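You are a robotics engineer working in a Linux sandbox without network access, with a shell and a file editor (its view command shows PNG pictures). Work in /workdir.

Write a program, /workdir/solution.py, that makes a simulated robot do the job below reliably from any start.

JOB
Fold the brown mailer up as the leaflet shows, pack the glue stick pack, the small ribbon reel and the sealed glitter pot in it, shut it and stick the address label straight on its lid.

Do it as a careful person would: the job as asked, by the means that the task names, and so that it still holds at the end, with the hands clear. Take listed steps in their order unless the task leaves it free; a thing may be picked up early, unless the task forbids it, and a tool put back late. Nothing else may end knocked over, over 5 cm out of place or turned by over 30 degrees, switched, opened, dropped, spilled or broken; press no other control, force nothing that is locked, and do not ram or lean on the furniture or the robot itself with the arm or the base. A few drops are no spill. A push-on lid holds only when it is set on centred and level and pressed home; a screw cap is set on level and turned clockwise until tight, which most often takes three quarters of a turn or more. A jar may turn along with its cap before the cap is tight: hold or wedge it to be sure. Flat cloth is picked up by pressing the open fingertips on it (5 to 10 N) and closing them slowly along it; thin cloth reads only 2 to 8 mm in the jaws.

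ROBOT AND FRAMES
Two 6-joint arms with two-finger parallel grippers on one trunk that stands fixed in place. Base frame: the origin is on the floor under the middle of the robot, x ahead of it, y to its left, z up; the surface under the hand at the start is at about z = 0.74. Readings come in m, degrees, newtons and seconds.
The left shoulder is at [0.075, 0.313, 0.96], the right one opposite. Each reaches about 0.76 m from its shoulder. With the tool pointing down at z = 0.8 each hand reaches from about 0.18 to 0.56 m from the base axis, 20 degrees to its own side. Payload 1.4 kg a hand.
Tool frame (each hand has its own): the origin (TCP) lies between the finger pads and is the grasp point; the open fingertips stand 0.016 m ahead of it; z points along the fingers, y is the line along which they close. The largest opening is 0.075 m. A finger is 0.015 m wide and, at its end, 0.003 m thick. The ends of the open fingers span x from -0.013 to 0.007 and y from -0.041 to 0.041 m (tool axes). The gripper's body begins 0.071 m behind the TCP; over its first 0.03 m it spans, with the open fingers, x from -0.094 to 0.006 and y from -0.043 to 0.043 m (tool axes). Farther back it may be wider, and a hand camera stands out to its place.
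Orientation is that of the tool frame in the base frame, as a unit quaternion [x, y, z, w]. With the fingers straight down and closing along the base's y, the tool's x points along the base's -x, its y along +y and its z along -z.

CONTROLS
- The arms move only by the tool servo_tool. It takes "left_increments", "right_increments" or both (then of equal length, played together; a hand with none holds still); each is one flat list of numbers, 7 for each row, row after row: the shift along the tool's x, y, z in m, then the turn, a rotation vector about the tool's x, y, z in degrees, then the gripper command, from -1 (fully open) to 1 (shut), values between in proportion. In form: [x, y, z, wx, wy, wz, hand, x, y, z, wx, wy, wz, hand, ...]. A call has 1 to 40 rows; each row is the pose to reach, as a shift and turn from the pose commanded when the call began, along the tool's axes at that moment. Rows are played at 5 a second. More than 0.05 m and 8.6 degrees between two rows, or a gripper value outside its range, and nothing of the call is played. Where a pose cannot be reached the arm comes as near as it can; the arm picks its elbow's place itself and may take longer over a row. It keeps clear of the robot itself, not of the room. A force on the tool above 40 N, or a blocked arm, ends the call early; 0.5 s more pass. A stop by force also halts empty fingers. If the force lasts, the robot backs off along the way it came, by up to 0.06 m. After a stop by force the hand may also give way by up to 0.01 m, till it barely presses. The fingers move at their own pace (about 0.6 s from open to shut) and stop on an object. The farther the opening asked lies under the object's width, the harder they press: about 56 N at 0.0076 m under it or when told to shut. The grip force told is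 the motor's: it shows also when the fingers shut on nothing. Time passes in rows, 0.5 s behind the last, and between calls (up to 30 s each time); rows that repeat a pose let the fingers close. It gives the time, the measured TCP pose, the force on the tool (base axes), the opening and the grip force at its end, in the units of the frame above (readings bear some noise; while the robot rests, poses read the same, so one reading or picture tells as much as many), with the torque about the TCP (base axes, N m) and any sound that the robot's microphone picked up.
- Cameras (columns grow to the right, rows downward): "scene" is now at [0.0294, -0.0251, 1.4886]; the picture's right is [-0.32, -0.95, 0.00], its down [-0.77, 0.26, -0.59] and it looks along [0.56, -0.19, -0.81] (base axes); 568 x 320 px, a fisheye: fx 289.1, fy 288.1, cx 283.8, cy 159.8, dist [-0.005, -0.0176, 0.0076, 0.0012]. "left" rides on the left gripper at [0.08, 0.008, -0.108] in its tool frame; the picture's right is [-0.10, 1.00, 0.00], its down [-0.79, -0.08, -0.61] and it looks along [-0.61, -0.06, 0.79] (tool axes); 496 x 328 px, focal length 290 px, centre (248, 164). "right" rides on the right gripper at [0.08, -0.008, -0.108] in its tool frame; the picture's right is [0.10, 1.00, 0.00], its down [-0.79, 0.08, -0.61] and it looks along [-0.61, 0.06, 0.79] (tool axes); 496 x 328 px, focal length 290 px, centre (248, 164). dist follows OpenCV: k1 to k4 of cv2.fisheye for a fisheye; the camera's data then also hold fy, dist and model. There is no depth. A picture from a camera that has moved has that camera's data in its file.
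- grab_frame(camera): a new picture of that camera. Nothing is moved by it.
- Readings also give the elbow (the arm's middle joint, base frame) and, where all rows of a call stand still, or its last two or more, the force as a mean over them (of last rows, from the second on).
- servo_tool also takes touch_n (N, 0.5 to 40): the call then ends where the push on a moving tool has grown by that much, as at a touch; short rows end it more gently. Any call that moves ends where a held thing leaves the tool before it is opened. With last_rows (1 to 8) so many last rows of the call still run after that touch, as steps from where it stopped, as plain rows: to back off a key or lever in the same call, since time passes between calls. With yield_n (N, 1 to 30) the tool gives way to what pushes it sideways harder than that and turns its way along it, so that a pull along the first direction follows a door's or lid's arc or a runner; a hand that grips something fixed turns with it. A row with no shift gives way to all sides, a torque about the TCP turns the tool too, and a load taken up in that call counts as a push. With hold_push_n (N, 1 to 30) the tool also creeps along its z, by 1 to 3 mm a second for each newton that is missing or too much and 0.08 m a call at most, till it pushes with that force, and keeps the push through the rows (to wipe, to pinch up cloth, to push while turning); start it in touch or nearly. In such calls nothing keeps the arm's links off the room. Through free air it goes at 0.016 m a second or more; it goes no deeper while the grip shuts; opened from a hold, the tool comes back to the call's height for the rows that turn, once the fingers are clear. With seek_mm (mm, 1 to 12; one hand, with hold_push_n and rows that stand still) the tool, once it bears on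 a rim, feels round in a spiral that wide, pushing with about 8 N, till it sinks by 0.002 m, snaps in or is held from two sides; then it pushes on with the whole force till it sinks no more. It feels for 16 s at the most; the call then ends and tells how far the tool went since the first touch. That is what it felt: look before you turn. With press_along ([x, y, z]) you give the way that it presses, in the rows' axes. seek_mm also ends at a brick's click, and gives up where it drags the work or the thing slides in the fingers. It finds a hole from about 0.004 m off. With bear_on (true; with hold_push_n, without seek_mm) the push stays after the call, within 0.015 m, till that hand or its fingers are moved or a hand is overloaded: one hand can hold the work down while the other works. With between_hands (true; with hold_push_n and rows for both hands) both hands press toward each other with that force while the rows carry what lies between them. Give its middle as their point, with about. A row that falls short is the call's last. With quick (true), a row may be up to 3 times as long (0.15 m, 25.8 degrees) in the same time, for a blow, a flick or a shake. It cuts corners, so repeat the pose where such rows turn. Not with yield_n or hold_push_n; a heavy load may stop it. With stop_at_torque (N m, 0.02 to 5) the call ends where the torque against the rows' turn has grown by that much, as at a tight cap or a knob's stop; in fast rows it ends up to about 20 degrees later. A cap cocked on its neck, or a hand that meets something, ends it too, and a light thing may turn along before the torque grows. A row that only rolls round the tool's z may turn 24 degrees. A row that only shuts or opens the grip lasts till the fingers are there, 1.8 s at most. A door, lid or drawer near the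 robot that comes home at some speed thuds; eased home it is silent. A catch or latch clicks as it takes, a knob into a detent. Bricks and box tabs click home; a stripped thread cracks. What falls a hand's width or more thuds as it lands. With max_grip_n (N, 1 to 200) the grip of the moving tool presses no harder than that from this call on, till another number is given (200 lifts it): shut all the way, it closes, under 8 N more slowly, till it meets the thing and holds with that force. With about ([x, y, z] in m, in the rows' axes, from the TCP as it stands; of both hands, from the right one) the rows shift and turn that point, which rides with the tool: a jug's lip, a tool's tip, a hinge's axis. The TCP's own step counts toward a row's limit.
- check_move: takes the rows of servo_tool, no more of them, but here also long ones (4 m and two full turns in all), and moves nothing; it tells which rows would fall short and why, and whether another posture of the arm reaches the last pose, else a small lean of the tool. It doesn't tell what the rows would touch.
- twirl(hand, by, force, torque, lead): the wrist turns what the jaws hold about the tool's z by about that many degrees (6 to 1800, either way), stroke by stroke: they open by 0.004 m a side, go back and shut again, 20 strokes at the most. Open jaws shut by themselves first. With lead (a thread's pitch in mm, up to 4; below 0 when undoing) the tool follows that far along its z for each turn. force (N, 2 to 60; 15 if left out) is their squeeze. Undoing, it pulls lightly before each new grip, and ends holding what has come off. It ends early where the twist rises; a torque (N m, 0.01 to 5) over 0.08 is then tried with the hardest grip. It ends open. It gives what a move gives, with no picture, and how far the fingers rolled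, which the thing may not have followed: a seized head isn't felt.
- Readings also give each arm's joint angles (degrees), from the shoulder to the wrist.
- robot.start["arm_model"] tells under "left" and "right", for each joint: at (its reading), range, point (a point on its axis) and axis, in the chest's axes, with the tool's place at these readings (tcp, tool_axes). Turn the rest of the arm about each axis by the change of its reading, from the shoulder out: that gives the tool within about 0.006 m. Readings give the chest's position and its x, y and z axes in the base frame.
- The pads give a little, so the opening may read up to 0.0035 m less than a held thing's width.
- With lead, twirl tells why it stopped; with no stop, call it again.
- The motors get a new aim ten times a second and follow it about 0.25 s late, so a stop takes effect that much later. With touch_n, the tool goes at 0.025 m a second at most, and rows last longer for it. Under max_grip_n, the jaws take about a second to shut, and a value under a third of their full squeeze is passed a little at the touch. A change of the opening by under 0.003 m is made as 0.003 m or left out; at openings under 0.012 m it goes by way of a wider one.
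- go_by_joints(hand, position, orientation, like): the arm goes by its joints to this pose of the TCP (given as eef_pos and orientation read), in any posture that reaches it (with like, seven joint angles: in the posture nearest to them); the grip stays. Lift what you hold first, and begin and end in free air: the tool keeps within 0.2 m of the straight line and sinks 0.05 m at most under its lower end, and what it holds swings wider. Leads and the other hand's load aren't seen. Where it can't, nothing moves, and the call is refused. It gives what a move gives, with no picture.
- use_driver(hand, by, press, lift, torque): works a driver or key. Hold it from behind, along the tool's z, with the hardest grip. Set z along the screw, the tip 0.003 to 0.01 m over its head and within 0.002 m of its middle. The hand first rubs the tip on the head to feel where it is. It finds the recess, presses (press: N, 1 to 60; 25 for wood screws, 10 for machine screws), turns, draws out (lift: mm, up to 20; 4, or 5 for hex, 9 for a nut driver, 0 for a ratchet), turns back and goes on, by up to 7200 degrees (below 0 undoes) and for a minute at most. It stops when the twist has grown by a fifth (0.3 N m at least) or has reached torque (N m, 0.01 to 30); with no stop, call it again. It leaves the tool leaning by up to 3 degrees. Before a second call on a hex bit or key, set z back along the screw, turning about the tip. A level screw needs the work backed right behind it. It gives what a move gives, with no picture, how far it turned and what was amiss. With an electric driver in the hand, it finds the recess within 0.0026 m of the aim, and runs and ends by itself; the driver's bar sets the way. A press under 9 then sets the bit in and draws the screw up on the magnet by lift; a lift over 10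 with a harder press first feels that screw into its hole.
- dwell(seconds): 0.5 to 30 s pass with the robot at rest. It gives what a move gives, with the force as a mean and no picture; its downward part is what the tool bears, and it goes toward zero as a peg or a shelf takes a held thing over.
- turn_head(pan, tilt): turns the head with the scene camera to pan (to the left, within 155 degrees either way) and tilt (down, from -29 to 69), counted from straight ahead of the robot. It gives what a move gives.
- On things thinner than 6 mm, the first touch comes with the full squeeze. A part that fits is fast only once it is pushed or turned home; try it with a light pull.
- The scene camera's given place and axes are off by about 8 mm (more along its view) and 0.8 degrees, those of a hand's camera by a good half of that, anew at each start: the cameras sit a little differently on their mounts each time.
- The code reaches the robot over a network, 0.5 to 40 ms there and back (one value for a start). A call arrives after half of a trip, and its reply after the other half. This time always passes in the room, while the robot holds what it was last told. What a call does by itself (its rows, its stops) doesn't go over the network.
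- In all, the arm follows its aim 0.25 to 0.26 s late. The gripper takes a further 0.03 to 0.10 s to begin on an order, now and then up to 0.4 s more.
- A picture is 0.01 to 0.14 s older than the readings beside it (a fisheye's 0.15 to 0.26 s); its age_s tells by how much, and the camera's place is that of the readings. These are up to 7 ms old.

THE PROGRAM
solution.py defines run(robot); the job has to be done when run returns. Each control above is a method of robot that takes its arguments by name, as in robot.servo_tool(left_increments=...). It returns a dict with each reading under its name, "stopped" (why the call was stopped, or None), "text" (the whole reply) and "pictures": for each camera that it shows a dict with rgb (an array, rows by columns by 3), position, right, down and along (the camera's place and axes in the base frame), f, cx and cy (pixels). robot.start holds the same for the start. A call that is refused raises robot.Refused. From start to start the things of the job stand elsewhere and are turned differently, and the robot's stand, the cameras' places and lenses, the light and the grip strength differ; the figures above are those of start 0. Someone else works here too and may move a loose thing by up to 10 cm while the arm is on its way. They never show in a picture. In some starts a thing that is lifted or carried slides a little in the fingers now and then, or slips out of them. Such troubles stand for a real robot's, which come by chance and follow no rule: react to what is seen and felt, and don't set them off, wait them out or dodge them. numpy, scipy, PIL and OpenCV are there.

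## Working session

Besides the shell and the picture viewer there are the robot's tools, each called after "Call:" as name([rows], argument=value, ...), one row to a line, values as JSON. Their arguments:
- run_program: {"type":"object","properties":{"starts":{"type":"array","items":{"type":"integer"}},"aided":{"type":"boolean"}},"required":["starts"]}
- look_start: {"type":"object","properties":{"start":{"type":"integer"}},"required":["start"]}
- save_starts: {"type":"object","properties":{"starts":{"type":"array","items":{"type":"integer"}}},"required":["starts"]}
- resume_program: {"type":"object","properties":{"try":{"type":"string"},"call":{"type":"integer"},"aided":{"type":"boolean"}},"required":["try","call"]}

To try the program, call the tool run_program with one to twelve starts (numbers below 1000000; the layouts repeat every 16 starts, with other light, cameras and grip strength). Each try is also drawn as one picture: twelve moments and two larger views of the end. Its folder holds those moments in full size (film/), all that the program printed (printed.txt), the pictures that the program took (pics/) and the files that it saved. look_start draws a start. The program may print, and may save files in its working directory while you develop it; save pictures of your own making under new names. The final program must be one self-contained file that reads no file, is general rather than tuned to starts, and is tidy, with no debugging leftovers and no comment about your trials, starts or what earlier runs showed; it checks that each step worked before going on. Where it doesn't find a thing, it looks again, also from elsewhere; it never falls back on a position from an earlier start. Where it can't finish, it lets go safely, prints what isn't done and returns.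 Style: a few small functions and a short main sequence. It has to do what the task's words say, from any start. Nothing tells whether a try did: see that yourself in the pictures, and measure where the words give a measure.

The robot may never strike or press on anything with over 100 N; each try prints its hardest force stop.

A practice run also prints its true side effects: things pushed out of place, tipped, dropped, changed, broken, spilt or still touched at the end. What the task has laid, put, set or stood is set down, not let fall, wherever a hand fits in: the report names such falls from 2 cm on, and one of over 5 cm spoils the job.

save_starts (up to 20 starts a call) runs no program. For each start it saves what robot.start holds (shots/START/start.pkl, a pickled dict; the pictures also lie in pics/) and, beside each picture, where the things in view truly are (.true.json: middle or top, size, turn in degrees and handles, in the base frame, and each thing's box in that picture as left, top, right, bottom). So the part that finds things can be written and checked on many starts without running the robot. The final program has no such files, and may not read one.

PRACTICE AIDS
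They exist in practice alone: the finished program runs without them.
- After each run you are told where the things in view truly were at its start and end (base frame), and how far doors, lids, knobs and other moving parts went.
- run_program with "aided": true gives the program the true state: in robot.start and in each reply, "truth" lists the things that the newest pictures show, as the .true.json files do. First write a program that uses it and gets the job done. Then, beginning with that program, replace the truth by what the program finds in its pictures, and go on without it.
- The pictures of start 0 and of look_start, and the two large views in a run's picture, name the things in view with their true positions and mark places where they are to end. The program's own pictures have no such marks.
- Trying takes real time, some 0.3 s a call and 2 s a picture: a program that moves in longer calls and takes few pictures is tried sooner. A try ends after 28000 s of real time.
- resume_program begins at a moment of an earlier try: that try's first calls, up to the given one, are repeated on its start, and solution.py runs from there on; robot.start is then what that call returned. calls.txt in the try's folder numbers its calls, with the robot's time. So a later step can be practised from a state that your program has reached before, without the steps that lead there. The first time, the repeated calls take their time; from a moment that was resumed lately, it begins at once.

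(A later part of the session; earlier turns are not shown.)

```bash
cd /workdir && cat src/50_rig.py src/70_fold.py
```

```text
# ---------------------------------------------------------------- moving and looking

OPEN = 0.075
FRICTION = np.array([.2, .25, .25, .2, .3, .2])  # degrees by which each joint trails its command
FLEX = 0.00025                                   # metres per newton by which the links bend, unseen by the readings
Way = namedtuple('Way', 'tip R opening force step', defaults=(0., np.zeros(3), 0.04))


def raised(way, height):
    return Way(way.tip + height * Z, way.R, way.opening)


def backed(way, distance):
    return Way(way.tip - distance * way.R[:, 2], way.R, way.opening)


def touching(point, R, toward=-Z, force=0 * Z, step=0.015):
    """The way that puts the shut fingers' foremost corner, toward a direction, on this point."""
    x, y, _ = np.tanh(R.T @ toward / 0.1)
    return Way(point - R @ [0.0075 * x - 0.0025, 0.003 * y, 0], R, 0., force, step)


def leg(hand, start, end, count):
    """Poses from one set of joint angles to another, with the fingertips on a straight line if that is in reach."""
    poses = [forward(hand, q)[:2] for q in np.linspace(start, end, count + 1)]
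    straight = [(tip, R) for tip, (_, R) in zip(np.linspace(poses[0][0], poses[-1][0], count + 1), poses)]
    return straight if all(joints(hand, *pose)[1] > 1 for pose in straight[1:-1]) else poses


def too_far(poses, step):
    return any(np.linalg.norm(b[0] - a[0]) > step or np.linalg.norm(spin_between(a[1], b[1])) > 8 for a, b in zip(poses, poses[1:]))


class Rig:
    """The robot, moved in true coordinates, and what its pictures have told."""

    def __init__(self, robot):
        self.robot, self.reply, self.known = robot, robot.start, Estimate()
        self.lag = {hand: np.zeros(6) for hand in SIDE}
        self.aim = {hand: joints(hand, *self.read(hand))[0] for hand in SIDE}

    def read(self, hand):
        R = Rotation.from_quat(self.reply[f'{hand}_orientation']).as_matrix()
        return np.array(self.reply[f'{hand}_eef_pos']) + TIP * R[:, 2], R

    def pose(self, hand):
        return as_it_is(hand, self.known.state[ARM[hand]], *self.read(hand))[:2]

    def width(self, hand):
        return self.reply[f'{hand}_grip_width']

    def command(self, hand, way):
        return command_for(hand, self.known.state[ARM[hand]], way.tip + FLEX * way.force, way.R, way.force)

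    def reaches(self, hand, ways, margin=3):
        return all(self.command(hand, way)[1] > margin for way in ways)

    def settle(self, *hands):
        """Take the commanded pose from the readings, of hands that rest in free air."""
        for hand in hands:
            self.aim[hand] = joints(hand, *self.read(hand))[0] + self.lag[hand]

    def move(self, paths, **options):
        """Take one hand or both through equally many ways."""
        if not all(self.reaches(hand, ways, 0) for hand, ways in paths.items()):
            raise Trouble('a pose is out of reach')
        rows = {hand: [(*forward(hand, self.aim[hand])[:2], None)] for hand in paths}
        for ways in zip(*paths.values()):
            legs = {}
            for hand, way in zip(paths, ways):
                q = self.command(hand, way)[0]
                self.lag[hand] = np.clip(q - self.aim[hand] + 2 * self.lag[hand], -FRICTION, FRICTION)
                legs[hand], self.aim[hand] = (self.aim[hand], q + self.lag[hand]), q + self.lag[hand]
            count = 1
            while any(too_far(leg(hand, *legs[hand], count), way.step) for hand, way in zip(paths, ways)):
                count += 1
            for hand, way in zip(paths, ways):
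                rows[hand] += [(*pose, way.opening) for pose in leg(hand, *legs[hand], count)[1:]]
        for first in range(0, max(map(len, rows.values())) - 1, 40):
            self.play({hand: rows[hand][first:first + 41] for hand in paths}, options)

    def play(self, rows, options):
        increments = {}
        for hand, ((tip0, R0, _), *rest) in rows.items():
            increments[f'{hand}_increments'] = [
                float(value) for tip, R, opening in rest for value in
                (*(R0.T @ (tip - TIP * R[:, 2] - tip0) + TIP * Z), *spin_between(R0, R), 1 - 2 * opening / OPEN)]
        try:
            self.reply = self.robot.servo_tool(**increments, **options)
        except self.robot.Refused as refusal:
            self.settle(*rows)
            raise Trouble(f'a move was refused: {refusal}')
        if self.reply['stopped'] or 'out of reach' in self.reply['text']:
            self.lag = {hand: np.zeros(6) for hand in SIDE}
            self.settle(*SIDE)
            raise Trouble(f"a move ended early: {self.reply['stopped'] or 'out of reach'}")

    def arrive(self, paths):
        """A move that ends in free air."""
        self.move(paths)
        self.settle(*paths)

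    def wait(self, seconds):
        self.reply = self.robot.dwell(seconds=seconds)

    def view(self, camera):
        self.reply = {**self.reply, **self.robot.grab_frame(camera=camera)}
        return make_view(camera, self.reply['pictures'][camera], {hand: self.read(hand) for hand in SIDE},
                         {hand: self.width(hand) for hand in SIDE})

    def look(self, camera):
        return self.known.take_in(self.view(camera))

    def mailer(self, hand='right'):
        return Place(self.known.pose, -SIDE[hand])


class Place:
    """The mailer's axes on the table; with u mirrored, the left hand can do as the right one does."""

    def __init__(self, pose, mirror=1):
        self.origin, self.axes = np.array([*pose[:2], TABLE]), spin(pose[2] * Z) * [mirror, 1, 1]
        self.u, self.v = self.axes.T[:2]

    def at(self, u, v, w=0.):
        return self.origin + self.axes @ [u, v, w]

    def tool(self, lean_u, lean_v, camera):
        """A tool that leans toward +u and +v, with its camera toward a bearing counted from u."""
        return frame(-self.axes @ np.r_[np.tan(np.radians([lean_u, lean_v])), 1], self.axes @ [cosd(camera), sind(camera), 0])


def between(x, xs, rows):
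    """Rows of numbers, given at the places xs, interpolated at x."""
    return np.array([np.interp(x, xs, column) for column in np.transpose(rows)])


def from_shoulder(hand, point, lean, sideways=0, roll=0):
    """A tool at this point that leans toward its shoulder and sideways; at no roll its camera is on the shoulder's side."""
    back = shoulder(hand) - point
    return Place([0, 0, np.degrees(np.arctan2(back[1], back[0]))]).tool(lean, sideways * SIDE[hand], roll * SIDE[hand])


def come_down(rig, ways, height=0.09):
    """Bring hands to just above these ways."""
    rig.arrive({hand: [raised(way, height), raised(way, 0.012)] for hand, way in ways.items()})


def press(rig, hand, way, newtons):
    rig.move({hand: [way._replace(step=0.004), way._replace(force=-newtons * Z, step=0.012)]})


def let_go(rig, ways, height=0.09):
    rig.arrive({hand: [way._replace(force=0 * Z, step=0.02), raised(way, height)] for hand, way in ways.items()})


def park(rig, *hands, wide=False):
    """Lift these hands and take them to their own sides."""
    paths = {}
    for hand in hands:
        tip, R = rig.pose(hand)
        spot = np.array([0.22, 0.52 * SIDE[hand], 0.95] if wide else [0.25, 0.3 * SIDE[hand], 0.93])
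        lifted = Way(tip + max(0, 0.87 - tip[2]) * Z, R, min(OPEN, rig.width(hand)))
        parked = Way(spot, from_shoulder(hand, spot, 0, 0, 45 if wide else 0), lifted.opening)
        paths[hand] = [lifted if rig.reaches(hand, [lifted]) else parked, parked]
    rig.arrive(paths)


def find_mailer(rig, yaws):
    """Search the table for the mailer, turned to one of these yaws."""
    for pan, tilt in (0, 62), (-12, 58), (12, 58):
        rig.reply = rig.robot.turn_head(pan=pan, tilt=tilt)
        rig.wait(0.5)
        view = rig.view('scene')
        for _ in range(2):
            rig.known.reset(POSE, search_pose(rig.known.state, view, yaws)[POSE], (0.008, 0.008, 3))
        if rig.known.take_in(view):
            return view
    raise Trouble('the mailer is not to be seen')


def locate(rig, spread=(0.006, 0.006, 3)):
    """Fit the mailer anew in the scene camera's picture; search for it if it has been moved."""
    rig.known.doubt(POSE, spread)
    if not rig.look('scene'):
        park(rig, *SIDE)
        find_mailer(rig, rig.known.pose[2] + np.arange(-60, 61, 5))
    return rig.mailer()


def viewing_way(rig, hand, target, lean, sideways, roll):
    """A way from which the hand's camera sees the target, drawn toward the shoulder till it is in reach."""
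    for nearer in np.arange(0, 0.3, 0.02):
        point = target + nearer * unit((shoulder(hand) - target) * [1, 1, 0])
        R = from_shoulder(hand, point, lean, sideways, roll)
        ray = R @ unit(np.array([-0.35, 0, 1]))
        way = Way(point + 0.1 * Z - 0.06 * ray * [1, 1, 0] / max(0.5, -ray[2]), R, OPEN)
        if rig.reaches(hand, [way], 8):
            return way
    raise Trouble('the mailer is out of reach')


def calibrate(rig, hand):
    """Learn the arm's errors from pictures of the flat blank in several postures."""
    views = []
    for posture in (10, 0, 0), (30, 0, 95), (20, 30, 60), (20, -25, -60), (35, 0, -95):
        rig.arrive({hand: [viewing_way(rig, hand, rig.mailer().at(0, 0.04), *posture)]})
        views.append(rig.view(hand))
        if not rig.known.take_in(views[-1]):
            park(rig, hand)
            locate(rig)
    rig.known.take_in_fingertips(views)
    park(rig, hand)


# ---------------------------------------------------------------- bending creases

class Hinge:
    """A point of a crease, with the directions of its panel when flat and when folded square."""

    def __init__(self, rig, crease, at=0., angles=None):
        panel, known = PANELS[crease], rig.known
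        R, t, _ = fold(known.pose, [(angles or {}).get(name, known.angle(name)) for name in CREASES])
        R, t = R[NAMES.index(panel.parent)], t[NAMES.index(panel.parent)]
        self.point = R @ (panel.crease + at * np.abs(np.cross(panel.way, Z))) + t
        self.flat, self.square = R @ panel.way, R @ Z
        self.crease, self.length = crease, np.ptp(panel.outline @ np.cross(panel.way, Z))

    def along(self, angle):
        return cosd(angle) * self.flat + sind(angle) * self.square

    def push(self, angle, radius, R, effort=1., gap=0., opening=0.):
        """The way in which a fingertip holds the panel at this angle from its outer side; of open fingers, the rear one."""
        normal = self.along(angle + 90)
        force = effort * CREASE_STIFFNESS * self.length * (0.45 * angle + 5.5) / radius * normal
        way = touching(self.point + radius * self.along(angle) - (HALF_CARD + gap) * normal, R, normal, force)
        return way._replace(tip=way.tip - (opening / 2 + 0.003 * (opening > 0)) * self.outer(R), opening=opening)

    def outer(self, R):
        return R[:, 1] * np.sign(R[:, 1] @ self.flat)


CREASE_STIFFNESS = 0.0367  # N m per degree of spring-back and metre of crease
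KEPT = 0.6                 # the part of a bend that stays after it has been held


def bear(rig, hand, way, direction):
    """Push on along a direction till the soft arm has truly come to this way."""
    extra = 0.
    for _ in range(3):
        lack = (way.tip + FLEX * way.force - rig.pose(hand)[0]) @ direction
        if abs(lack) < 0.0015:
            break
        extra = np.clip(extra + 1.2 * lack, -0.025, 0.025)
        rig.move({hand: [way._replace(tip=way.tip + extra * direction)]})


def edge_way(hinge, R, opening, radius, angle, height=0., force=0 * Z, step=0.012):
    """The way that puts the outer finger's pad at a panel's edge."""
    return Way(hinge.point + radius * hinge.along(angle) + (height - HALF_CARD) * Z - opening / 2 * hinge.outer(R), R, opening, force, step)


def lift_edge(rig, hand, hinge, R, opening, radius, newtons, top):
    """Press a pad against the edge of a panel that lies flat, and lead it up along its arc by friction."""
    way = lambda *args, **options: edge_way(hinge, R, opening, *args, **options)
    rig.move({hand: [way(radius + 0.012, 0, -0.005, step=0.004)]})
    floor = (rig.pose(hand)[0] - way(radius, 0).tip)[2]
    ways = [way(radius + 0.012, 0, floor), way(radius - 0.004, 0, floor - 0.001, step=0.004), way(radius, 0, floor, -newtons * hinge.flat - Z)]
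    ways += [way(radius, a, floor, 2 * min(1, a / 20) * hinge.along(a + 90) - newtons * hinge.along(a)) for a in range(10, top + 1, 10)]
    rig.move({hand: ways})
    return floor


def ease_edge(rig, hand, hinge, R, opening, radius, newtons, top, floor):
    """Let a lifted edge spring back, and take the pad off it."""
    angles = np.linspace(top, KEPT * top, 4)
    ways = [edge_way(hinge, R, opening, radius, a, floor, part * (2 * hinge.along(a + 90) - newtons * hinge.along(a)))
            for a, part in zip(angles, (1, 0.7, 0.4, 0))]
    off = edge_way(hinge, R, opening, radius + 0.015, angles[-1])
    rig.arrive({hand: [*ways[1:], off, raised(off, 0.03)]})


def start_back_wall(rig, front_hand, near):
    """Hold the back wall down and lift the blank's front edge, which leaves the lid standing off the table."""
    mailer, lid_hand, camera = rig.mailer(), OTHER[front_hand], 90 - 90 * near
    hinge = Hinge(rig, 'back', 0.03 * near)
    hinge.flat = -hinge.flat
    hold, R = touching(mailer.at(0.03 * near, 0.085, 0.003), mailer.tool(0, 30, camera)), mailer.tool(0, -6, camera)
    come_down(rig, {lid_hand: hold, front_hand: edge_way(hinge, R, 0.03, 0.168, 0)})
    press(rig, lid_hand, hold, 18)
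    floor = lift_edge(rig, front_hand, hinge, R, 0.03, 0.156, 8, 60)
    rig.wait(6)
    ease_edge(rig, front_hand, hinge, R, 0.03, 0.156, 8, 60, floor)
    let_go(rig, {lid_hand: hold})
    rig.known.expect('back', 30, 8)


def bend(rig, hand, hinge, way, start, top, seconds=10):
    """Lead a panel along these ways to the top angle, hold it there, and let it spring back."""
    rig.move({hand: [way(angle, effort=min(1, (angle - start + 5) / 25)) for angle in np.linspace(start, top, 12)]})
    bear(rig, hand, way(top), hinge.along(top + 90))
    rig.wait(seconds)
    ways = [way(top - (1 - KEPT) * top * part, effort=1 - part) for part in np.linspace(0.2, 1, 5)]
    ways.append(way(KEPT * top, effort=0, gap=0.015))
    rig.arrive({hand: [*ways, backed(ways[-1], 0.07)]})
    rig.known.expect(hinge.crease, KEPT * top, 6)


def bend_back_wall(rig, front_hand, near, top):
    """Hold the base and push the back wall over from behind."""
    mailer, lid_hand, camera = rig.mailer(), OTHER[front_hand], 90 - 90 * near
    hinge, now = Hinge(rig, 'back'), rig.known.angle('back')

    def way(angle, **options):
        radius = np.interp(angle, (45, 70, 90, 110, 140), (0.18, 0.115, 0.09, 0.075, 0.068))
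        return hinge.push(angle, radius, mailer.tool(0, np.interp(angle, (38, 58, 112), (40, 62, 10)), camera), **options)

    first = way(now, effort=0, gap=0.023)
    rig.arrive({lid_hand: [backed(first, 0.12), backed(first, 0.04), first]})
    bend(rig, lid_hand, hinge, way, now, top)
    rig.known.expect('lid', 2, 4)


def start_front_wall(rig, front_hand, near):
    """Put a finger under the front wall while the base stands off the table, press the base down and lift the wall a little."""
    mailer, lid_hand, camera = rig.mailer(), OTHER[front_hand], 90 - 90 * near
    hinge, R = Hinge(rig, 'front', 0.03 * near), mailer.tool(0, -55, camera)
    hold = touching(mailer.at(0.03 * near, 0.01, 0.003), mailer.tool(0, 25, camera))
    way = lambda angle, **options: hinge.push(angle, 0.04, R, **options)
    first = way(14, effort=0)
    rig.arrive({front_hand: [backed(first, 0.12), backed(first, 0.06), first], lid_hand: [raised(hold, 0.09), raised(hold, 0.05), raised(hold, 0.03)]})
    press(rig, lid_hand, hold, 18)
    bend(rig, front_hand, hinge, way, 14, 38, 1)
    let_go(rig, {lid_hand: hold})


def bend_front_wall(rig, top):
    """Hold the base and push the front wall over with the pad of an open hand."""
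    mailer, hinge, now = rig.mailer(), Hinge(rig, 'front', 0.07), rig.known.angle('front')
    hold = touching(mailer.at(0.07, 0.014, 0.003), mailer.tool(32, 0, 180))

    def way(angle, **options):
        push = hinge.push(angle, 0.042, mailer.tool(-30, -28, 180), opening=0.03, **options)
        return push._replace(tip=push.tip + 0.011 * (hinge.along(angle) - hinge.along(max(angle, 62))))

    first = way(now, effort=0)
    first = first._replace(tip=first.tip + 0.008 * hinge.flat)
    come_down(rig, {'right': hold, 'left': first})
    press(rig, 'right', hold, 20)
    rig.move({'left': [first._replace(step=0.004)]})
    bend(rig, 'left', hinge, way, now, top)
    let_go(rig, {'right': hold})


def hold_base(rig, hand, newtons=18):
    """Press the middle of the base down, from the hand's own side."""
    mailer = rig.mailer(hand)
    hold = touching(mailer.at(0.02, 0, 0.003), mailer.tool(35, -15, -10))
    come_down(rig, {hand: hold})
    press(rig, hand, hold, newtons)
    return hold


def bend_ear(rig, hand, wall, top):
    """Push an ear round its crease, low down so that its wall isn't bent."""
    mailer, ear = rig.mailer(hand), f'{hand} {wall} ear'
    hinge, now = Hinge(rig, ear, 0.068 if wall == 'back' else -0.068), rig.known.angle(ear)
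    tools = ((35, 0, 260), (30, -33, 207)) if wall == 'back' else ((20, -10, 230), (33, 15, 203))
    way = lambda angle, **options: hinge.push(angle, 0.032, mailer.tool(*between(angle, (0, 155), tools)), **options)
    first = way(now, effort=0, gap=0.018)
    rig.arrive({hand: [backed(first, 0.1), backed(first, 0.04), first]})
    bend(rig, hand, hinge, way, now, top, 4)
```

```bash
cd /workdir && cat src/40_vision.py src/60_shift.py
```

```text
# ---------------------------------------------------------------- fitting the model to pictures

ARM = {'left': slice(0, 11), 'right': slice(11, 22)}
MOUNT = {'left': slice(22, 28), 'right': slice(28, 34), 'scene': slice(34, 40)}
JITTER, POSE, ANGLES = slice(40, 46), slice(46, 49), slice(49, 49 + len(CREASES))
ARM_SPREAD = [.01, .006, .004, .7, .7, 1, 1, 1, 3, 2, 2]
ARM_DRIFT = [.0005] * 3 + [0, 0, .05, .05, .05, .15, .15, .15]
MOUNT_SPREAD = {'left': [.003] * 3 + [.4] * 3, 'right': [.003] * 3 + [.4] * 3, 'scene': [.006] * 3 + [.6] * 3}
JITTER_SPREAD = {'left': [.001] * 3 + [.25] * 3, 'right': [.001] * 3 + [.25] * 3, 'scene': [.0003] * 3 + [.03] * 3}

View = namedtuple('View', 'name picture poses openings brown light')


def make_view(name, picture, poses, openings):
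    rgb = cv2.GaussianBlur(np.float32(picture['rgb']), (0, 0), 0.6)
    return View(name, picture, poses, openings, rgb[..., 0] - rgb[..., 2], rgb.mean(2))


def true_camera(state, view):
    """The camera's true place and axes, and how each entry of the state moves it."""
    place, axes = camera_of(view.picture)
    twists = np.zeros((len(state), 6))
    if view.name in SIDE:
        tip, R = view.poses[view.name]
        true_tip, true_R, twists[ARM[view.name]] = as_it_is(view.name, state[ARM[view.name]], tip, R)
        place, axes = true_tip + true_R @ R.T @ (place - tip), true_R @ R.T @ axes
    twists[MOUNT[view.name]] = twists[JITTER] = np.vstack([shifts(axes.T), turns(axes.T, place)])
    error = state[MOUNT[view.name]] + state[JITTER]
    return (place + axes @ error[:3], axes @ spin(error[3:])), twists


def behind_arms(state, view, eye, points):
    """Which points an arm hides from the eye."""
    balls = np.vstack([arm_balls(hand, *as_it_is(hand, state[ARM[hand]], *view.poses[hand])[:2], view.openings[hand])
                       for hand in SIDE])
    balls = balls[np.linalg.norm(balls[:, :3] - eye, axis=1) > 0.08]
    rays, centres = points - eye, balls[:, :3] - eye
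    along = np.clip(unit(rays) @ centres.T, 0, np.linalg.norm(rays, axis=1)[:, None])
    misses = (centres ** 2).sum(1) + along ** 2 - 2 * along * (unit(rays) @ centres.T)
    return (misses < (balls[:, 3] + 0.003) ** 2).any(1)


Edges = namedtuple('Edges', 'index pixels steps shade J')


def visible_edges(state, view, chosen=slice(None)):
    """The rim points that should show as edges, with their pixels, a pixel's step outward and their Jacobian.

    Where more card lies beyond an edge, its shade tells whether that should be lighter (1) or darker (-1).
    """
    camera, camera_twists = true_camera(state, view)
    eye, index = camera[0], np.arange(len(RIM_PANEL))[chosen]
    R, t, twists = fold(state[POSE], state[ANGLES])
    faces = R[:, :, 2] * np.sign(((eye - t) * R[:, :, 2]).sum(1) - HALF_CARD)[:, None]
    panel = RIM_PANEL[index]
    out, face = np.einsum('nij,nj->ni', R[panel], RIM_OUT[index]), faces[panel]
    points = np.einsum('nij,nj->ni', R[panel], RIM_POINT[index]) + t[panel] + HALF_CARD * face
    rays, pixel = unit(points - eye), np.linalg.norm(points - eye, axis=1)[:, None] / view.picture['f']
    normal = unit(np.cross(np.cross(face, out), rays))
    normal *= np.sign((normal * out).sum(1))[:, None]
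    step = normal * pixel
    shows = (first_hit(R, t, eye, points - 2 * step - 0.0005 * out) == panel) & ((points - eye) @ camera[1][:, 2] > 0.04)
    beyond = first_hit(R, t, eye, points + 2 * step + 0.002 * normal)
    shade = np.where(beyond < 0, 0, np.fix(2.5 * (faces[beyond, 2].clip(0) - face[:, 2].clip(0))).clip(-1, 1))
    shows &= ((beyond < 0) | (shade != 0)) & ~behind_arms(state, view, eye, points)
    points = points - 2 * HALF_CARD * face * (RIM_CUT[index] & (shade > 0) & ((face * normal).sum(1) < 0))[:, None]
    wrench = np.hstack([normal, np.cross(points, normal)]) / pixel
    J = -wrench @ camera_twists.T
    J[:, POSE.start:] = wrench @ twists.T * np.hstack([np.ones((len(index), 3)), RIM_CARRIED[index]])
    pixels = project(view.picture, camera, points)
    shows &= ((pixels > 3) & (pixels < np.array(view.brown.shape[::-1]) - 4)).all(1)
    steps = project(view.picture, camera, points + step) - pixels
    return Edges(*(column[shows] for column in (index, pixels, steps, shade, J)))


def edge_offsets(view, edges, reach):
    """How many pixels farther out than expected the edges lie; nan where none is within reach."""
    offsets = np.arange(-np.ceil(np.max(reach, initial=1)) - 1, np.ceil(np.max(reach, initial=1)) + 1.1, 0.5)
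    spots = edges.pixels[:, None] + offsets[:, None] * edges.steps[:, None]
    inner = edges.shade[:, None] != 0
    profile = np.where(inner, -0.5 * edges.shade[:, None] * sample(view.light, spots), sample(view.brown, spots))
    fall, offsets = np.nan_to_num(profile[:, :-3] - profile[:, 3:]), offsets[:-3] + 0.75
    least = np.where(inner, 0.06, 0.15) * (np.abs(profile[:, :-3]) + 15)
    peak = (fall[:, 1:-1] >= fall[:, :-2]) & (fall[:, 1:-1] >= fall[:, 2:]) & (fall > least)[:, 1:-1]
    worth = peak * fall[:, 1:-1] * (1 - (offsets[1:-1] / np.reshape(reach, (-1, 1)) / 1.2) ** 2)
    best, rows = worth.argmax(1) + 1, np.arange(len(spots))
    a, b, c = (fall[rows, best + k] for k in (-1, 0, 1))
    return np.where(worth.max(1) > 0, offsets[best] + 0.25 * (a - c) / (a - 2 * b + c - 1e-6), np.nan)


def support(state, view, chosen=slice(None)):
    """For each rim point that should show, how well it lies on an edge (0 to 1)."""
    return np.nan_to_num(np.exp(-(edge_offsets(view, visible_edges(state, view, chosen), 3) / 1.5) ** 2))


def refine(mean, covariance, view, state, narrowings=(1, .7, .5, .35, .2, .1, .05, 0)):
    """One picture's update of a Kalman filter, iterated from this state."""
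    prior, spread = np.linalg.inv(covariance), covariance
    for narrowing in narrowings:
        edges = visible_edges(state, view)
        reach = np.clip(2.5 * narrowing * np.sqrt((edges.J @ covariance * edges.J).sum(1)), 3, 40)
        offsets = edge_offsets(view, edges, reach)
        J, reach, offsets = (a[np.isfinite(offsets)] for a in (edges.J, reach, offsets))
        change = 0 * state
        for _ in range(4):
            weights = 0.4 / (1 + ((offsets - J @ change) * 3 / reach) ** 2) ** 2 * 3 / reach
            spread = np.linalg.inv(prior + J.T * weights @ J)
            change = spread @ (J.T @ (weights * offsets) - prior @ (state - mean))
        state = state + change
    return state, (spread + spread.T) / 2


def scan_crease(state, view, crease, span):
    """The state with this crease at the angle, within the span, that fits the picture best."""
    k, trials = CREASES.index(crease), []
    for change in np.arange(-span, span + 1, 3.):
        trial = state.copy()
        trial[ANGLES.start + k] += change
        fits = support(trial, view, RIM_CARRIED[:, k])
        trials.append(((fits - 0.2).sum() - (change / span) ** 2, trial))
    return max(trials, key=lambda trial: trial[0])[1]


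def search_pose(state, view, yaws):
    """The state with the mailer at the place and the yaw where its outline matches the picture best."""
    camera, cell, half = true_camera(state, view)[0], 0.004, 80
    xs, ys = np.arange(-0.12, 0.95, cell), np.arange(-0.7, 0.7, cell)
    table = np.stack(np.broadcast_arrays(xs[:, None], ys, TABLE), -1)
    brown = np.nan_to_num(sample(view.brown / (view.light + 20), project(view.picture, camera, table)))
    brown = np.float32(np.clip(brown - np.median(brown[100:200, 100:250]).clip(max=0.05), 0, 0.2))
    trials = []
    for yaw in yaws:
        R, t, _ = fold([*state[POSE][:2], yaw], state[ANGLES])
        shape = np.zeros((2 * half + 1,) * 2, np.uint8)
        for panel, Q, shift in zip(PANELS.values(), R, t):
            rays = panel.outline @ Q.T + shift - camera[0]
            flat = camera[0][:2] + rays[:, :2] * (TABLE - camera[0][2]) / rays[:, 2:] - state[POSE][:2]
            cv2.fillPoly(shape, [np.int32(np.round(flat[:, ::-1] / cell + half))], 1)
        inside, around = shape - cv2.erode(shape, np.ones((7, 7))), cv2.dilate(shape, np.ones((7, 7))) - shape
        match = cv2.matchTemplate(brown, np.float32(inside / inside.sum() - around / around.sum()), cv2.TM_CCORR)
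        i, j = np.unravel_index(match.argmax(), match.shape)
        trials.append((match[i, j], xs[i + half], ys[j + half], yaw))
    state = state.copy()
    state[POSE] = max(trials)[1:]
    return state


def fingertip_pixels(light, expected):
    """Where the dark fingertips end near the expected pixels; nan if that isn't clear."""
    found = []
    for x, y in np.int32(expected):
        window = cv2.resize(light[y - 26:y + 34, x - 30:x + 30], None, fx=4, fy=4)
        labels = cv2.connectedComponents(np.uint8(window < (np.percentile(window[-30:], 15) + np.median(window[:24])) / 2))[1]
        ys, xs = np.nonzero(labels == np.bincount(labels[-1], minlength=2)[1:].argmax() + 1)
        top = ys.min(initial=len(labels))
        found.append([xs[ys < top + 6].mean() / 4 + x - 30.4, top / 4 + y - 26.5] if 0 < top < 210 else [np.nan] * 2)
    return np.array(found)


class Estimate:
    """All that is known of the arms' errors, the cameras' mounts and the mailer."""

    def __init__(self):
        spread = np.r_[ARM_SPREAD, ARM_SPREAD, *MOUNT_SPREAD.values(), np.ones(9), [0.5] * len(CREASES)]
        self.state, self.covariance = np.zeros(len(spread)), np.diag(spread ** 2)

    @property
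    def pose(self):
        return self.state[POSE].copy()

    def angle(self, crease):
        return self.state[ANGLES][CREASES.index(crease)]

    def spread(self, crease):
        return np.sqrt(self.covariance.diagonal()[ANGLES][CREASES.index(crease)])

    def doubt(self, entries, spread):
        self.covariance[entries, entries] += np.diag(np.square(spread))

    def reset(self, entries, values, spread):
        self.state[entries] = values
        self.covariance[entries, :] = self.covariance[:, entries] = 0
        self.doubt(entries, spread)

    def expect(self, crease, angle, spread=10):
        k = ANGLES.start + CREASES.index(crease)
        self.reset(slice(k, k + 1), angle, [spread])

    def take_in(self, view):
        """Fit the model to a picture. Tells whether it fitted; if not, the estimate stays as it was."""
        self.reset(JITTER, 0, JITTER_SPREAD[view.name])
        if view.name in SIDE:
            self.doubt(ARM[view.name], ARM_DRIFT)
        state, covariance = refine(self.state, self.covariance, view, self.state)
        doubtful = [crease for crease in CREASES if self.spread(crease) > 5]
        for crease in doubtful:
            state = scan_crease(state, view, crease, 3 * round(self.spread(crease)))
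        if doubtful:
            state, covariance = refine(self.state, self.covariance, view, state, (.1, .05, 0, 0))
        fits = support(state, view)
        if len(fits) < 20 or fits.mean() < 0.5:
            return False
        self.state, self.covariance = state, covariance
        return True

    def take_in_fingertips(self, views):
        """Tie a hand's camera to its fingertips, from pictures with one opening and changing backgrounds."""
        view = views[-1]
        camera, twists = true_camera(self.state, view)
        tip, R, _ = as_it_is(view.name, self.state[ARM[view.name]], *view.poses[view.name])
        points = np.array([tip + R @ [0.005, s * (view.openings[view.name] / 2 + 0.0015), 0] for s in (-1, 1)])
        expected = project(view.picture, camera, points)
        missed = (fingertip_pixels(np.percentile([v.light for v in views], 75, axis=0), expected) - expected).ravel()
        J = np.zeros((4, len(self.state)))
        for k in range(len(self.state))[MOUNT[view.name]]:
            moved = points - 1e-3 * (twists[k, :3] + np.cross(twists[k, 3:], points))
            J[:, k] = 1e3 * (project(view.picture, camera, moved) - expected).ravel()
        J, missed = J[np.isfinite(missed)], missed[np.isfinite(missed)]
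        gain = self.covariance @ J.T @ np.linalg.inv(J @ self.covariance @ J.T + np.eye(len(J)))
        self.state, self.covariance = self.state + gain @ missed, self.covariance - gain @ J @ self.covariance


# ---------------------------------------------------------------- sliding the blank about

class Room:
    """Where the table is free, from a picture of it with the flat blank."""
    CELL, CORNER = 0.004, np.array([0.1, -0.6])

    def __init__(self, state, view):
        cells = np.stack(np.meshgrid(np.arange(190), np.arange(300), indexing='ij'), -1) * self.CELL + self.CORNER
        table, camera, mailer = np.dstack([cells, np.full(cells.shape[:2], TABLE)]), true_camera(state, view)[0], Place(state[POSE])
        pixels = project(view.picture, camera, table)
        light = np.log(np.nan_to_num(sample(view.light, pixels)) + 10)
        tint = np.nan_to_num(sample(view.brown / (view.light + 10), pixels))
        hidden = cv2.dilate(np.uint8(panel_at((table - mailer.origin) @ mailer.axes) >= 0), np.ones((7, 7))) > 0
        hidden |= behind_arms(state, view, camera[0], table.reshape(-1, 3)).reshape(hidden.shape)
        middle = ~hidden & (np.linalg.norm(cells - [0.45, -0.05], axis=2) < 0.25)
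        plain = (np.abs(tint - np.median(tint[middle])) < 0.1) & (np.abs(light - np.median(light[middle])) < 0.5)
        plain &= np.hypot(*np.gradient(cv2.GaussianBlur(light, (0, 0), 0.7))) < 0.05
        on_table = (plain & ~hidden)[:, 75:225].sum(1) > 0.4 * (~hidden)[:, 75:225].sum(1)
        first = min(60, np.convolve(on_table, np.ones(6), 'valid').argmax())
        taken = ~plain & ~hidden
        taken[:first + 4] = False
        taken = cv2.morphologyEx(np.uint8(taken), cv2.MORPH_OPEN, np.ones((2, 2)))
        self.edge = self.CORNER[0] + first * self.CELL
        self.distance = cv2.distanceTransform(1 - taken, cv2.DIST_L2, 5) * self.CELL

    def clearance(self, points):
        cell = np.int32(np.clip((points[..., :2] - self.CORNER) / self.CELL + 0.5, 0, np.array(self.distance.shape) - 1))
        return self.distance[cell[..., 0], cell[..., 1]]

    def place_for(self, outline, yaw, wish):
        """The pose nearest to the one wished at which these points (u, v) are clear of other things."""
        places = np.array([(x, y) for x in np.arange(max(0.33, self.edge + 0.06), 0.46, 0.01) for y in np.arange(-0.25, 0.2, 0.01)])
        lack = np.maximum(0, 0.02 - self.clearance(places[:, None] + outline @ spin(yaw * Z)[:2, :2].T))
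        return np.r_[places[np.argmin(np.linalg.norm(places - wish, axis=1) + 20 * lack.mean(1) + 5 * lack.max(1))], yaw]


OUTER = np.flatnonzero(np.all([panel_at(RIM_POINT + 0.02 * RIM_OUT @ spin(a * Z)) < 0 for a in (-50, 0, 50)], axis=0))
CENTRE = np.r_[np.argwhere(PANEL_MAP >= 0).mean(0)[::-1] / 1000 - 0.3, 0]
DRAG_RADIUS = 0.115  # the mean distance of the blank's friction from its centre


def strokes():
    """Pushes on the flat blank: the rim point, the pole about which the blank then turns, and the turn."""
    found = []
    for k in OUTER[::2]:
        for push in -RIM_OUT[k] @ np.array([spin(a * Z) for a in (-10, 0, 10)]):
            lever = np.cross(RIM_POINT[k] - CENTRE, push)[2] + 1e-6
            pole = CENTRE + np.cross(Z, push) * DRAG_RADIUS ** 2 / lever
            reach = np.linalg.norm(RIM_POINT[k] - pole) * np.sign(lever)
            found += [(k, pole, np.degrees(length / reach)) for length in (0.025, 0.05, 0.08, 0.12, 0.17, 0.23)
                      if length < 0.09 + abs(lever)]
    return found


def pivoted(pose, pole, turn):
    return np.r_[(Place(pose).at(*pole) - spin((pose[2] + turn) * Z) @ pole)[:2], pose[2] + turn]


def misses(poses, goal):
    """How far poses are from the goal, with a degree of yaw counted as 1.5 mm."""
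    centres = [p[..., 0] + 1j * (p[..., 1] + CENTRE[1] * np.exp(1j * np.radians(p[..., 2]))) for p in (poses, goal)]
    return np.hypot(np.abs(centres[0] - centres[1]), 0.0015 * wrap(poses[..., 2] - goal[2]))


def followed(poses, changes):
    """Poses after changes that are given in their own axes."""
    shift = (changes[..., 0] + 1j * changes[..., 1]) * np.exp(1j * np.radians(poses[..., 2]))
    return poses + np.stack(np.broadcast_arrays(shift.real, shift.imag, changes[..., 2]), -1)


def pushing_ways(rig, room, poses, k):
    """A hand and its fingertip's ways along the table that push this rim point through the poses."""
    clear = [room.clearance(RIM_POINT[OUTER] @ Place(pose).axes.T + Place(pose).origin).min() for pose in poses]
    spots = [(poses[0], 0.014)] + [(pose, 0.004) for pose in poses]
    tips = np.array([Place(pose).at(*(RIM_POINT[k] + gap * RIM_OUT[k])[:2]) for pose, gap in spots])
    pushes = unit(np.gradient(tips, axis=0))
    if min(clear) < min(0.008, clear[0]) or room.clearance(tips).min() < 0.03 or tips[:, 0].min() < max(room.edge + 0.015, 0.25):
        return None
    for lean in 0, 15, 30, 40:
        for hand in sorted(SIDE, key=lambda hand: -SIDE[hand] * tips[0, 1]):
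            ways = [touching(tip, from_shoulder(hand, tip, lean, 0, 90), force=0.7 * push - 1.5 * Z, step=0.006) for tip, push in zip(tips, pushes)]
            if all(way.R[:, 2] @ push > -0.1 for way, push in zip(ways, pushes)) and rig.reaches(hand, [*ways, raised(ways[0], 0.09)], 5):
                return hand, ways


def turn_flat_blank(rig, room, goal):
    """Push the blank by its rim till it lies near the goal, each time by the best first of two strokes."""
    pushes = strokes()
    changes = np.array([pivoted(np.zeros(3), pole, turn) for _, pole, turn in pushes])
    for _ in range(10):
        pose = rig.known.pose
        if misses(pose, goal) < 0.025:
            return
        ends = followed(pose, changes)
        later = misses(followed(ends[:, None], changes[::5]), goal).min(1)
        for best in np.argsort(0.4 * misses(ends, goal) + np.minimum(misses(ends, goal), later + 0.01)):
            k, pole, turn = pushes[best]
            plan = pushing_ways(rig, room, [pivoted(pose, pole, part) for part in np.linspace(0, turn, 7)], k)
            if plan:
                break
        else:
            break
        hand, ways = plan
        come_down(rig, {hand: ways[0]})
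        rig.move({hand: [ways[0]._replace(force=0 * Z, step=0.004), *ways]})
        let_go(rig, {hand: ways[-1]})
        park(rig, hand)
        rig.known.reset(POSE, ends[best], (0.01, 0.01, 5))
        locate(rig)
    if misses(rig.known.pose, goal) > 0.05:
        raise Trouble('the blank could not be turned')


def on_panel(rig, name, u, v):
    """Where a point of the flat blank is now, in the mailer's axes."""
    R, t, _ = fold(np.zeros(3), rig.known.state[ANGLES])
    return R[NAMES.index(name)] @ [u, v, HALF_CARD] + t[NAMES.index(name)] - TABLE * Z


def carry(rig, goal):
    """Take the mailer by its standing flap and slide it to the goal."""
    start, grip = rig.known.pose, on_panel(rig, 'flap', 0, 0.228)
    places = [Place(pose) for pose in np.linspace(start, [*goal[:2], start[2] + wrap(goal[2] - start[2])], 7)]
    plans = [(hand, [Way(place.at(*grip), place.tool(lean, 0, camera), step=0.015) for place in places])
             for hand in SIDE for lean in (-35, -25, 25, 35) for camera in (0, 180)]
    hand, ways = max(plans, key=lambda plan: min(rig.command(plan[0], backed(way, 0.05))[1] for way in plan[1]))
    first, last = ways[0]._replace(opening=0.05), ways[-1]._replace(opening=0.05)
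    rig.arrive({hand: [backed(first, 0.05), first]})
    rig.move({hand: [ways[0]] * 5})
    if rig.width(hand) < 0.001:
        raise Trouble('the flap was missed')
    rig.move({hand: [way._replace(tip=way.tip + 0.004 * Z) for way in ways] + [ways[-1]]})
    rig.arrive({hand: [last] * 4 + [backed(last, 0.05)]})
    rig.known.reset(POSE, goal, (0.006, 0.006, 4))
    park(rig, hand)
```

```bash
cd /workdir && cat dev/debug.py dev/r8.py dev/r5.py dev/kit.py dev/k2.py mk.sh; ls start0 start0/pics runs/040* 
```

```text
# ================================================================ DEBUG (not part of the final program)
import pickle, time, traceback, os, glob, builtins
np.set_printoptions(precision=1, suppress=True, linewidth=200)
_log = open('log.txt', 'w', buffering=1)
def log(*a, **k): builtins.print(*a, file=_log, **k)
def fmt(v): return '(' + ' '.join(f'{x:.0f}' for x in v) + ')'
def short(n): return n.replace('brown mailer ', '').replace(' wall', '').replace('lid wing', 'wing').replace('tuck ', '')
def tiny(n): return n.replace('right ', 'R').replace('left ', 'L').replace(' ear', 'E')
class Proxy:
    def __init__(s, robot): s.r = robot; s.start = robot.start; s.Refused = robot.Refused; s.calls = 0; s.T = {}; s.seen = []; s.note(robot.start); s.t0 = time.time(); s.time = 0
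    def note(s, r):
        if r.get('truth'): s.seen = [short(t['name']) for t in r['truth']]
        for t in r.get('truth') or []: s.T[short(t['name'])] = t
        s.time = r.get('time_s', 0)
    def __getattr__(s, name):
        def call(**kw):
            s.calls += 1; r = getattr(s.r, name)(**kw); s.note(r)
            extra = [l for l in r.get('text', '').split('\n') if l and not l.startswith(('left_', 'right_', 'time_s', 'chest', 'head', 'left joints', 'right joints', 'stops so far'))]
            if extra and name != 'grab_frame': log('   >>', ' | '.join(extra)[:300])
            return r
        return call
    def angles(s):
        m = s.T.get('brown mailer')
        if not m: return ''
        return f"{fmt(1000 * np.array(m['centre']))} {m['yaw']:.0f} t{m['tilt']} " + ' '.join(f"{tiny(n)}={s.T[n]['now']:.0f}" for n in sorted(s.seen) if 'now' in s.T[n] and abs(s.T[n]['now']) > 1.5)
_move, _view, _take, _wait = Rig.move, Rig.view, Estimate.take_in, Rig.wait
_shots = []
def _dbg_move(rig, paths, *a, **k):
    who = [f.name for f in traceback.extract_stack()[:-1] if not f.name.startswith(('_', '<'))][-1]
    try: _move(rig, paths, *a, **k)
    except Trouble as t:
        log('   !!', t, {h: [round(rig.command(h, w)[1]) for w in ws] for h, ws in paths.items()}); raise
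    finally:
        m = rig.mailer(); o = f'{rig.robot.calls} {who}:'
        for h, ws in paths.items():
            tip = rig.pose(h)[0]
            o += f" {h[0]}{fmt(m.axes.T @ (tip - m.origin) * 1000)} e{fmt(m.axes.T @ (tip - ws[-1].tip) * 1000)} F{fmt(m.axes.T @ rig.reply[h + '_contact_force'])} w{rig.width(h) * 1000:.0f}"
        if who != 'park': log(o, '|', rig.robot.angles())
def _dbg_wait(rig, s):
    _wait(rig, s)
    if s > 0.6: log(rig.robot.calls, 'wait', s, '|', rig.robot.angles())
def _dbg_view(rig, camera):
    v = _view(rig, camera); global _rig; _rig = rig
    pickle.dump(dict(name=camera, picture=v.picture, poses=v.poses, openings=v.openings, state=rig.known.state.copy(), covariance=rig.known.covariance.copy(), truth=dict(rig.robot.T), seen=rig.robot.seen), open(f'view{rig.robot.calls:04d}.pkl', 'wb'))
    return v
def _dbg_take(known, view):
    before = known.state.copy(); ok = _take(known, view); f = support(known.state, view); o = ''
    if view.name in SIDE:
        rel = lambda st: Place(st[POSE]).axes.T @ (as_it_is(view.name, st[ARM[view.name]], *view.poses[view.name])[0] - Place(st[POSE]).origin) * 1000
        o = f'dtip{fmt(rel(known.state) - rel(before))}'
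    log(f'{_rig.robot.calls}   look {view.name} {"ok" if ok else "FAIL"} n{len(f)} {f.mean() if len(f) else 0:.2f} {o} {fmt(known.pose * [1000, 1000, 1])}', ' '.join(f'{tiny(c)}={known.angle(c):.0f}~{known.spread(c):.0f}' for c in CREASES if abs(known.angle(c)) > 2.5), '|', _rig.robot.angles())
    return ok
Rig.move, Rig.view, Estimate.take_in, Rig.wait = _dbg_move, _dbg_view, _dbg_take, _dbg_wait
def mark(rig, name):
    pickle.dump(dict(calls=rig.robot.calls, T=rig.robot.T, state=rig.known.state, covariance=rig.known.covariance, rig={k: v for k, v in vars(rig).items() if k not in ('robot', 'reply', 'known', 'room')}, room=vars(rig.room) if getattr(rig, 'room', None) else None), open(f'mark_{name}.pkl', 'wb'))
    log(f'== {name}: call {rig.robot.calls}, t={rig.robot.time:.0f} s, real {time.time() - rig.robot.t0:.0f} s')
def begin(robot, run=None, name=None):
    rig = Rig(Proxy(robot))
    if run:
        d = pickle.load(open(glob.glob(f'/workdir/runs/{run}*/mark_{name}.pkl')[0], 'rb'))
        if d.get('room'): rig.room = Room.__new__(Room); vars(rig.room).update(d['room'])
        vars(rig).update(d['rig']); rig.known.state, rig.known.covariance, rig.robot.calls = d['state'], d['covariance'], d['calls']; rig.robot.T = {**d['T'], **rig.robot.T}
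    return rig
def run(robot):
    try: test(robot)
    except Exception: log(traceback.format_exc()[-900:])
def test(robot):
    rig = begin(robot, '037', 'front')
    hand = 'right'
    hold = hold_base(rig, OTHER[hand])
    for wall in 'back', 'front':
        mailer, ear = rig.mailer(hand), f'{hand} {wall} ear'
        hinge, now = Hinge(rig, ear, 0.064 if wall == 'back' else -0.064), 0 if wall == 'back' else -10
        tools = ((35, 0, 260), (30, -33, 207)) if wall == 'back' else ((25, -7, 250), (32, 12, 205))
        way = lambda angle, **options: hinge.push(angle, 0.037, mailer.tool(*between(angle, (0, 140), tools)), **options)
        first = way(now, effort=0, gap=0.018)
        rig.arrive({hand: [backed(first, 0.1), backed(first, 0.04), first]})
        for a in (0, 20, 40, 60, 80, 95, 110, 120, 130, 140):
            log(a, end=' '); rig.move({hand: [way(a, effort=0.6)]})
        if wall == 'back': rig.view('scene')
        for a in (120, 100, 85): 
            log(a, end=' '); rig.move({hand: [way(a, effort=0.6 * (a - 85) / 55)]})
        w = way(80, effort=0, gap=0.015); rig.arrive({hand: [w, backed(w, 0.07)]})
def test(robot):
    rig = begin(robot, '031', 'x')
    start_front_wall(rig, 'left', 1)
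    mailer = rig.mailer()
    hold = touching(mailer.at(0, -0.035, 0.003), mailer.tool(0, -52, 0))
    park(rig, 'right')
    come_down(rig, {'left': hold}, 0.12)
    press(rig, 'left', hold, 13)
    locate(rig)
    bend_back_wall(rig, 'left', 1, 140)
    let_go(rig, {'left': hold}, 0.05)
    park(rig, *SIDE); locate(rig)
    mark(rig, 'back')
    carry(rig, np.array([0.39, -0.02, -90]))
    locate(rig)
    mark(rig, 'carried')
    bend_front_wall(rig, 142)
    park(rig, *SIDE); locate(rig)
    mark(rig, 'front')
exec(open('/workdir/dev/lib.py').read())
DIST=[cv2.distanceTransform(np.uint8(np.pad(PANEL_MAP,200,constant_values=-1)!=k),cv2.DIST_L2,5)/1000 for k in range(len(NAMES))]
def panel_distance(k,P):
    c=np.int32(np.clip(np.round(P[:,:2]*1000+500),0,999))
    return np.hypot(DIST[k][c[:,1],c[:,0]],np.abs(P[:,2]-0.0015))-0.0015
def tiny(n): return n.replace('right ', 'R').replace('left ', 'L').replace(' ear', 'E')
import functools,itertools
@functools.lru_cache(None)
def finger_points(opening):
    """surface points of both fingers, tip frame (mm)"""
    P=[]
    for d in np.arange(0,72,3.):
        t=np.interp(d,(0,20,40,65,72),(3,8,16,27,30)); x0=max(-10-d,-80)
        for x in np.linspace(x0,5,max(3,int((5-x0)/4))):
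            tt=t*np.interp(x,(x0,x0+1+0.4*d),(0.5,1))
            for y in np.linspace(0,tt,max(2,int(tt/4))): P+=[(x,s*(y+500*opening),-d) for s in (-1,1)]
    return np.array(P)/1000
def solids(hand,way):
    B=arm_balls(hand,way.tip,way.R,way.opening)[18:]
    F=way.tip+finger_points(way.opening)@way.R.T
    return np.vstack([np.c_[F,np.zeros(len(F))],B]),len(F)
def angles_of(d): return [d.get(n,d.get(n.split(' ',1)[-1] if ' ' in n else n,0)) for n in CREASES]
def gaps(rig,ways,ang,skip=(),near_tip=0.0):
    g={}; R,t,_=fold(rig.known.pose,angles_of(ang)); S={}
    for h,w in ways.items():
        S[h],nf=solids(h,w); s=S[h]; k=h[0]+':'
        g[k+'joint']=rig.command(h,w)[1]
        g[k+'stand']=1000*np.min(np.hypot(np.maximum(s[:,0]-0.15,0),np.maximum(s[:,2]-0.85,0))-s[:,3])-15
        far=np.linalg.norm(s[:,:3]-w.tip,axis=1)>0.03+w.opening/2
        g[k+'table']=1000*np.min(s[far,2]-s[far,3]-TABLE)
        for n,Q,tt in zip(NAMES,R,t):
            if (h[0],n) in skip: continue
            d=panel_distance(NAMES.index(n),(s[:,:3]-tt)@Q)-s[:,3]
            if n=='base' or abs(Q[2,2])>0.999 and abs(tt[2]-TABLE)<0.004: continue
            g[k+tiny(n)]=1000*d.min()
    if len(S)==2:
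        a,b=[np.vstack([x[:-29:9],x[-29:]]) for x in S.values()]; D=np.linalg.norm(a[:,None,:3]-b[None,:,:3],axis=2)-a[:,None,3]-b[None,:,3]; g['hands']=1000*D.min()
        C={h:forward(h,rig.command(h,w)[0]) for h,w in ways.items()}
        g['j5']=1000*np.linalg.norm(C['left'][3][4]-C['right'][3][4])-155
        Bc={h:arm_balls(h,*C[h][:2],0.) for h in ways}
        g['wrists']=1000*min(np.min(np.linalg.norm(Bc[a][-12:,None,:3]-Bc[b][None,18:,:3],axis=2)-Bc[b][None,18:,3]) for a,b in (('left','right'),('right','left')))-75
    return g
def worst(gs,k=5):
    m={}
    for g in gs:
        for n,v in g.items(): m[n]=min(m.get(n,1e9),v)
    return ' '.join(f'{n}={v:.0f}' for v,n in sorted((v,n) for n,v in m.items())[:k])
def score(gs): return min(min(g.values()) for g in gs)
def draw(rig,ways,ang,views=((-90,0),(0,0),(-90,89)),sc=900,size=(330,330)):
    out=[]; R,t,_=fold(rig.known.pose,angles_of(ang)); c=rig.mailer().at(0,0,0.09)
    for az,el in views:
        f=-np.array([cosd(el)*sind(az),cosd(el)*cosd(az),sind(el)]); r=unit(np.cross(f,Z)); d=np.cross(f,r); im=np.full((*size[::-1],3),255,np.uint8)
        px=lambda P:(np.c_[(P-c)@r,(P-c)@d]*sc+np.array(size)/2).astype(np.int32)
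        for n,Q,tt in zip(NAMES,R,t): cv2.polylines(im,[px(PANELS[n].outline@Q.T+tt)],True,(20,90,160),1,cv2.LINE_AA)
        for (h,w),col in zip(ways.items(),((200,0,0),(0,150,0))):
            S=solids(h,w)[0]
            for q,s in zip(px(S[:,:3]),S[:,3]): cv2.circle(im,tuple(int(v) for v in q),int(s*sc),col,1,cv2.LINE_AA)
        out.append(im)
    return out
def posed(x=0.39,y=-0.03,yaw=-90,**ang):
    rig=fake_rig(); rig.known.state[POSE]=x,y,yaw; rig.known.state[ANGLES]=angles_of({k.replace('_',' '):v for k,v in ang.items()}); return rig
def envelope(rig,hand,way):
    """clearance from things beside the blank: low on the left, feeder on the right"""
    s=solids(hand,way)[0]; m=rig.mailer(); q=(s[:,:3]-m.origin)@m.axes
    return 1000*min(np.min(np.hypot(np.maximum(0.25-q[:,0],0),np.maximum(q[:,2]-0.078,0))-s[:,3]),np.min(np.hypot(np.maximum(q[:,0]+0.22,0),np.maximum(q[:,2]-0.04,0))-s[:,3]))
def intrusion(rig,hand,way,ang,name,side=-1,beyond=0.012):
    """signed clearance (mm) of the finger, but for its tip, from the given side of a panel"""
    R,t,_=fold(rig.known.pose,angles_of(ang)); k=NAMES.index(name); s=solids(hand,way)[0]
    s=s[(np.linalg.norm(s[:,:3]-way.tip,axis=1)>beyond+way.opening/2)&(s[:,3]==0)]; P=(s[:,:3]-t[k])@R[k]
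    over=(panel_at(P)==k)&(side*(P[:,2]-0.0015)>-0.02)
    return 1000*np.min(side*(P[over,2]-0.0015)-0.0015,initial=0.05)
def optimise(f,x0,sig,n=300,seed=0):
    rng=np.random.default_rng(seed); x=np.array(x0,float); best=f(x)
    for i in range(n):
        y=x+np.array(sig)*rng.normal(size=len(x))*(rng.random(len(x))<0.5)*(1-0.8*i/n); v=f(y)
        if v>best: x,best=y,v
    return x,best
def soft(gs):
    m={}
    for g in gs:
        for n,v in g.items(): m[n]=min(m.get(n,1e9),v)
    v=np.array(list(m.values())); return -4*np.log(np.exp(-np.clip(v,-100,60)/4).sum())
exec(open('/workdir/dev/kit.py').read())
def ev(which,p,hp):
    gs=[]; f=1 if which=='back' else -1
    for hand,x,y in (('right',0.38,-0.16),('left',0.41,-0.14),('right',0.41,0.02),('left',0.38,0.02)):
        s=SIDE[hand]; name=f'{hand} {which} ear'
        rig=posed(x,y,back=82,front=84,lid=1); m=rig.mailer(); hinge=Hinge(rig,name,f*0.068)
        hold=touching(m.at(s*hp[0],hp[1],0.003),m.tool(s*hp[2],hp[3],hp[4] if s>0 else 180-hp[4]),force=-20*Z)
        for a in (-12,10,35,60,90,120,155):
            lu,lv,c=[np.interp(a,(0,155),k) for k in np.reshape(p,(2,3)).T]
            R=m.tool(-s*lu,lv,c if s<0 else 180-c)
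            w=hinge.push(a,0.032,R,effort=min(1,(a+12)/40),gap=0.012*(a<0))
            ang={'back':82,'front':84,'lid':1,name:max(a,0),f'{OTHER[hand]} back ear':92,f'{OTHER[hand]} front ear':92}
            if which=='front': ang[f'{hand} back ear']=92
            g=gaps(rig,{hand:w,OTHER[hand]:hold},ang,skip=[(hand[0],name)]); g['env']=envelope(rig,hand,w)
            if a>90: g['self']=intrusion(rig,hand,w,ang,name)+4
            gs.append({('P:' if k[:2]==hand[0]+':' else 'H:' if ':' in k else '')+k.split(':')[-1].lstrip('LR'):v for k,v in g.items()})
    print(which,p,hp,worst(gs,8))
for hp in ((0.015,0,33,0,0),(0.015,-0.005,33,-10,0),(0.015,-0.005,38,-8,0),(0.02,0,35,-14,-10)):
    ev('back',(35,0,260,30,-33,207),hp); ev('front',(25,-15,260,33,15,205),hp); ev('front',(25,-5,250,30,8,205),hp)
#!/bin/bash
cd /workdir; cat src/[1-8]*.py dev/debug.py "$@" > solution.py; python3 -c "import ast;ast.parse(open('solution.py').read())"
runs/040_start9:
calls.txt
film
film.png
log.txt
pics
printed.txt
solution.py
view0096.pkl

start0:
pics

start0/pics:
000_left.json
000_left.png
000_right.json
000_right.png
000_scene.json
000_scene.png
```

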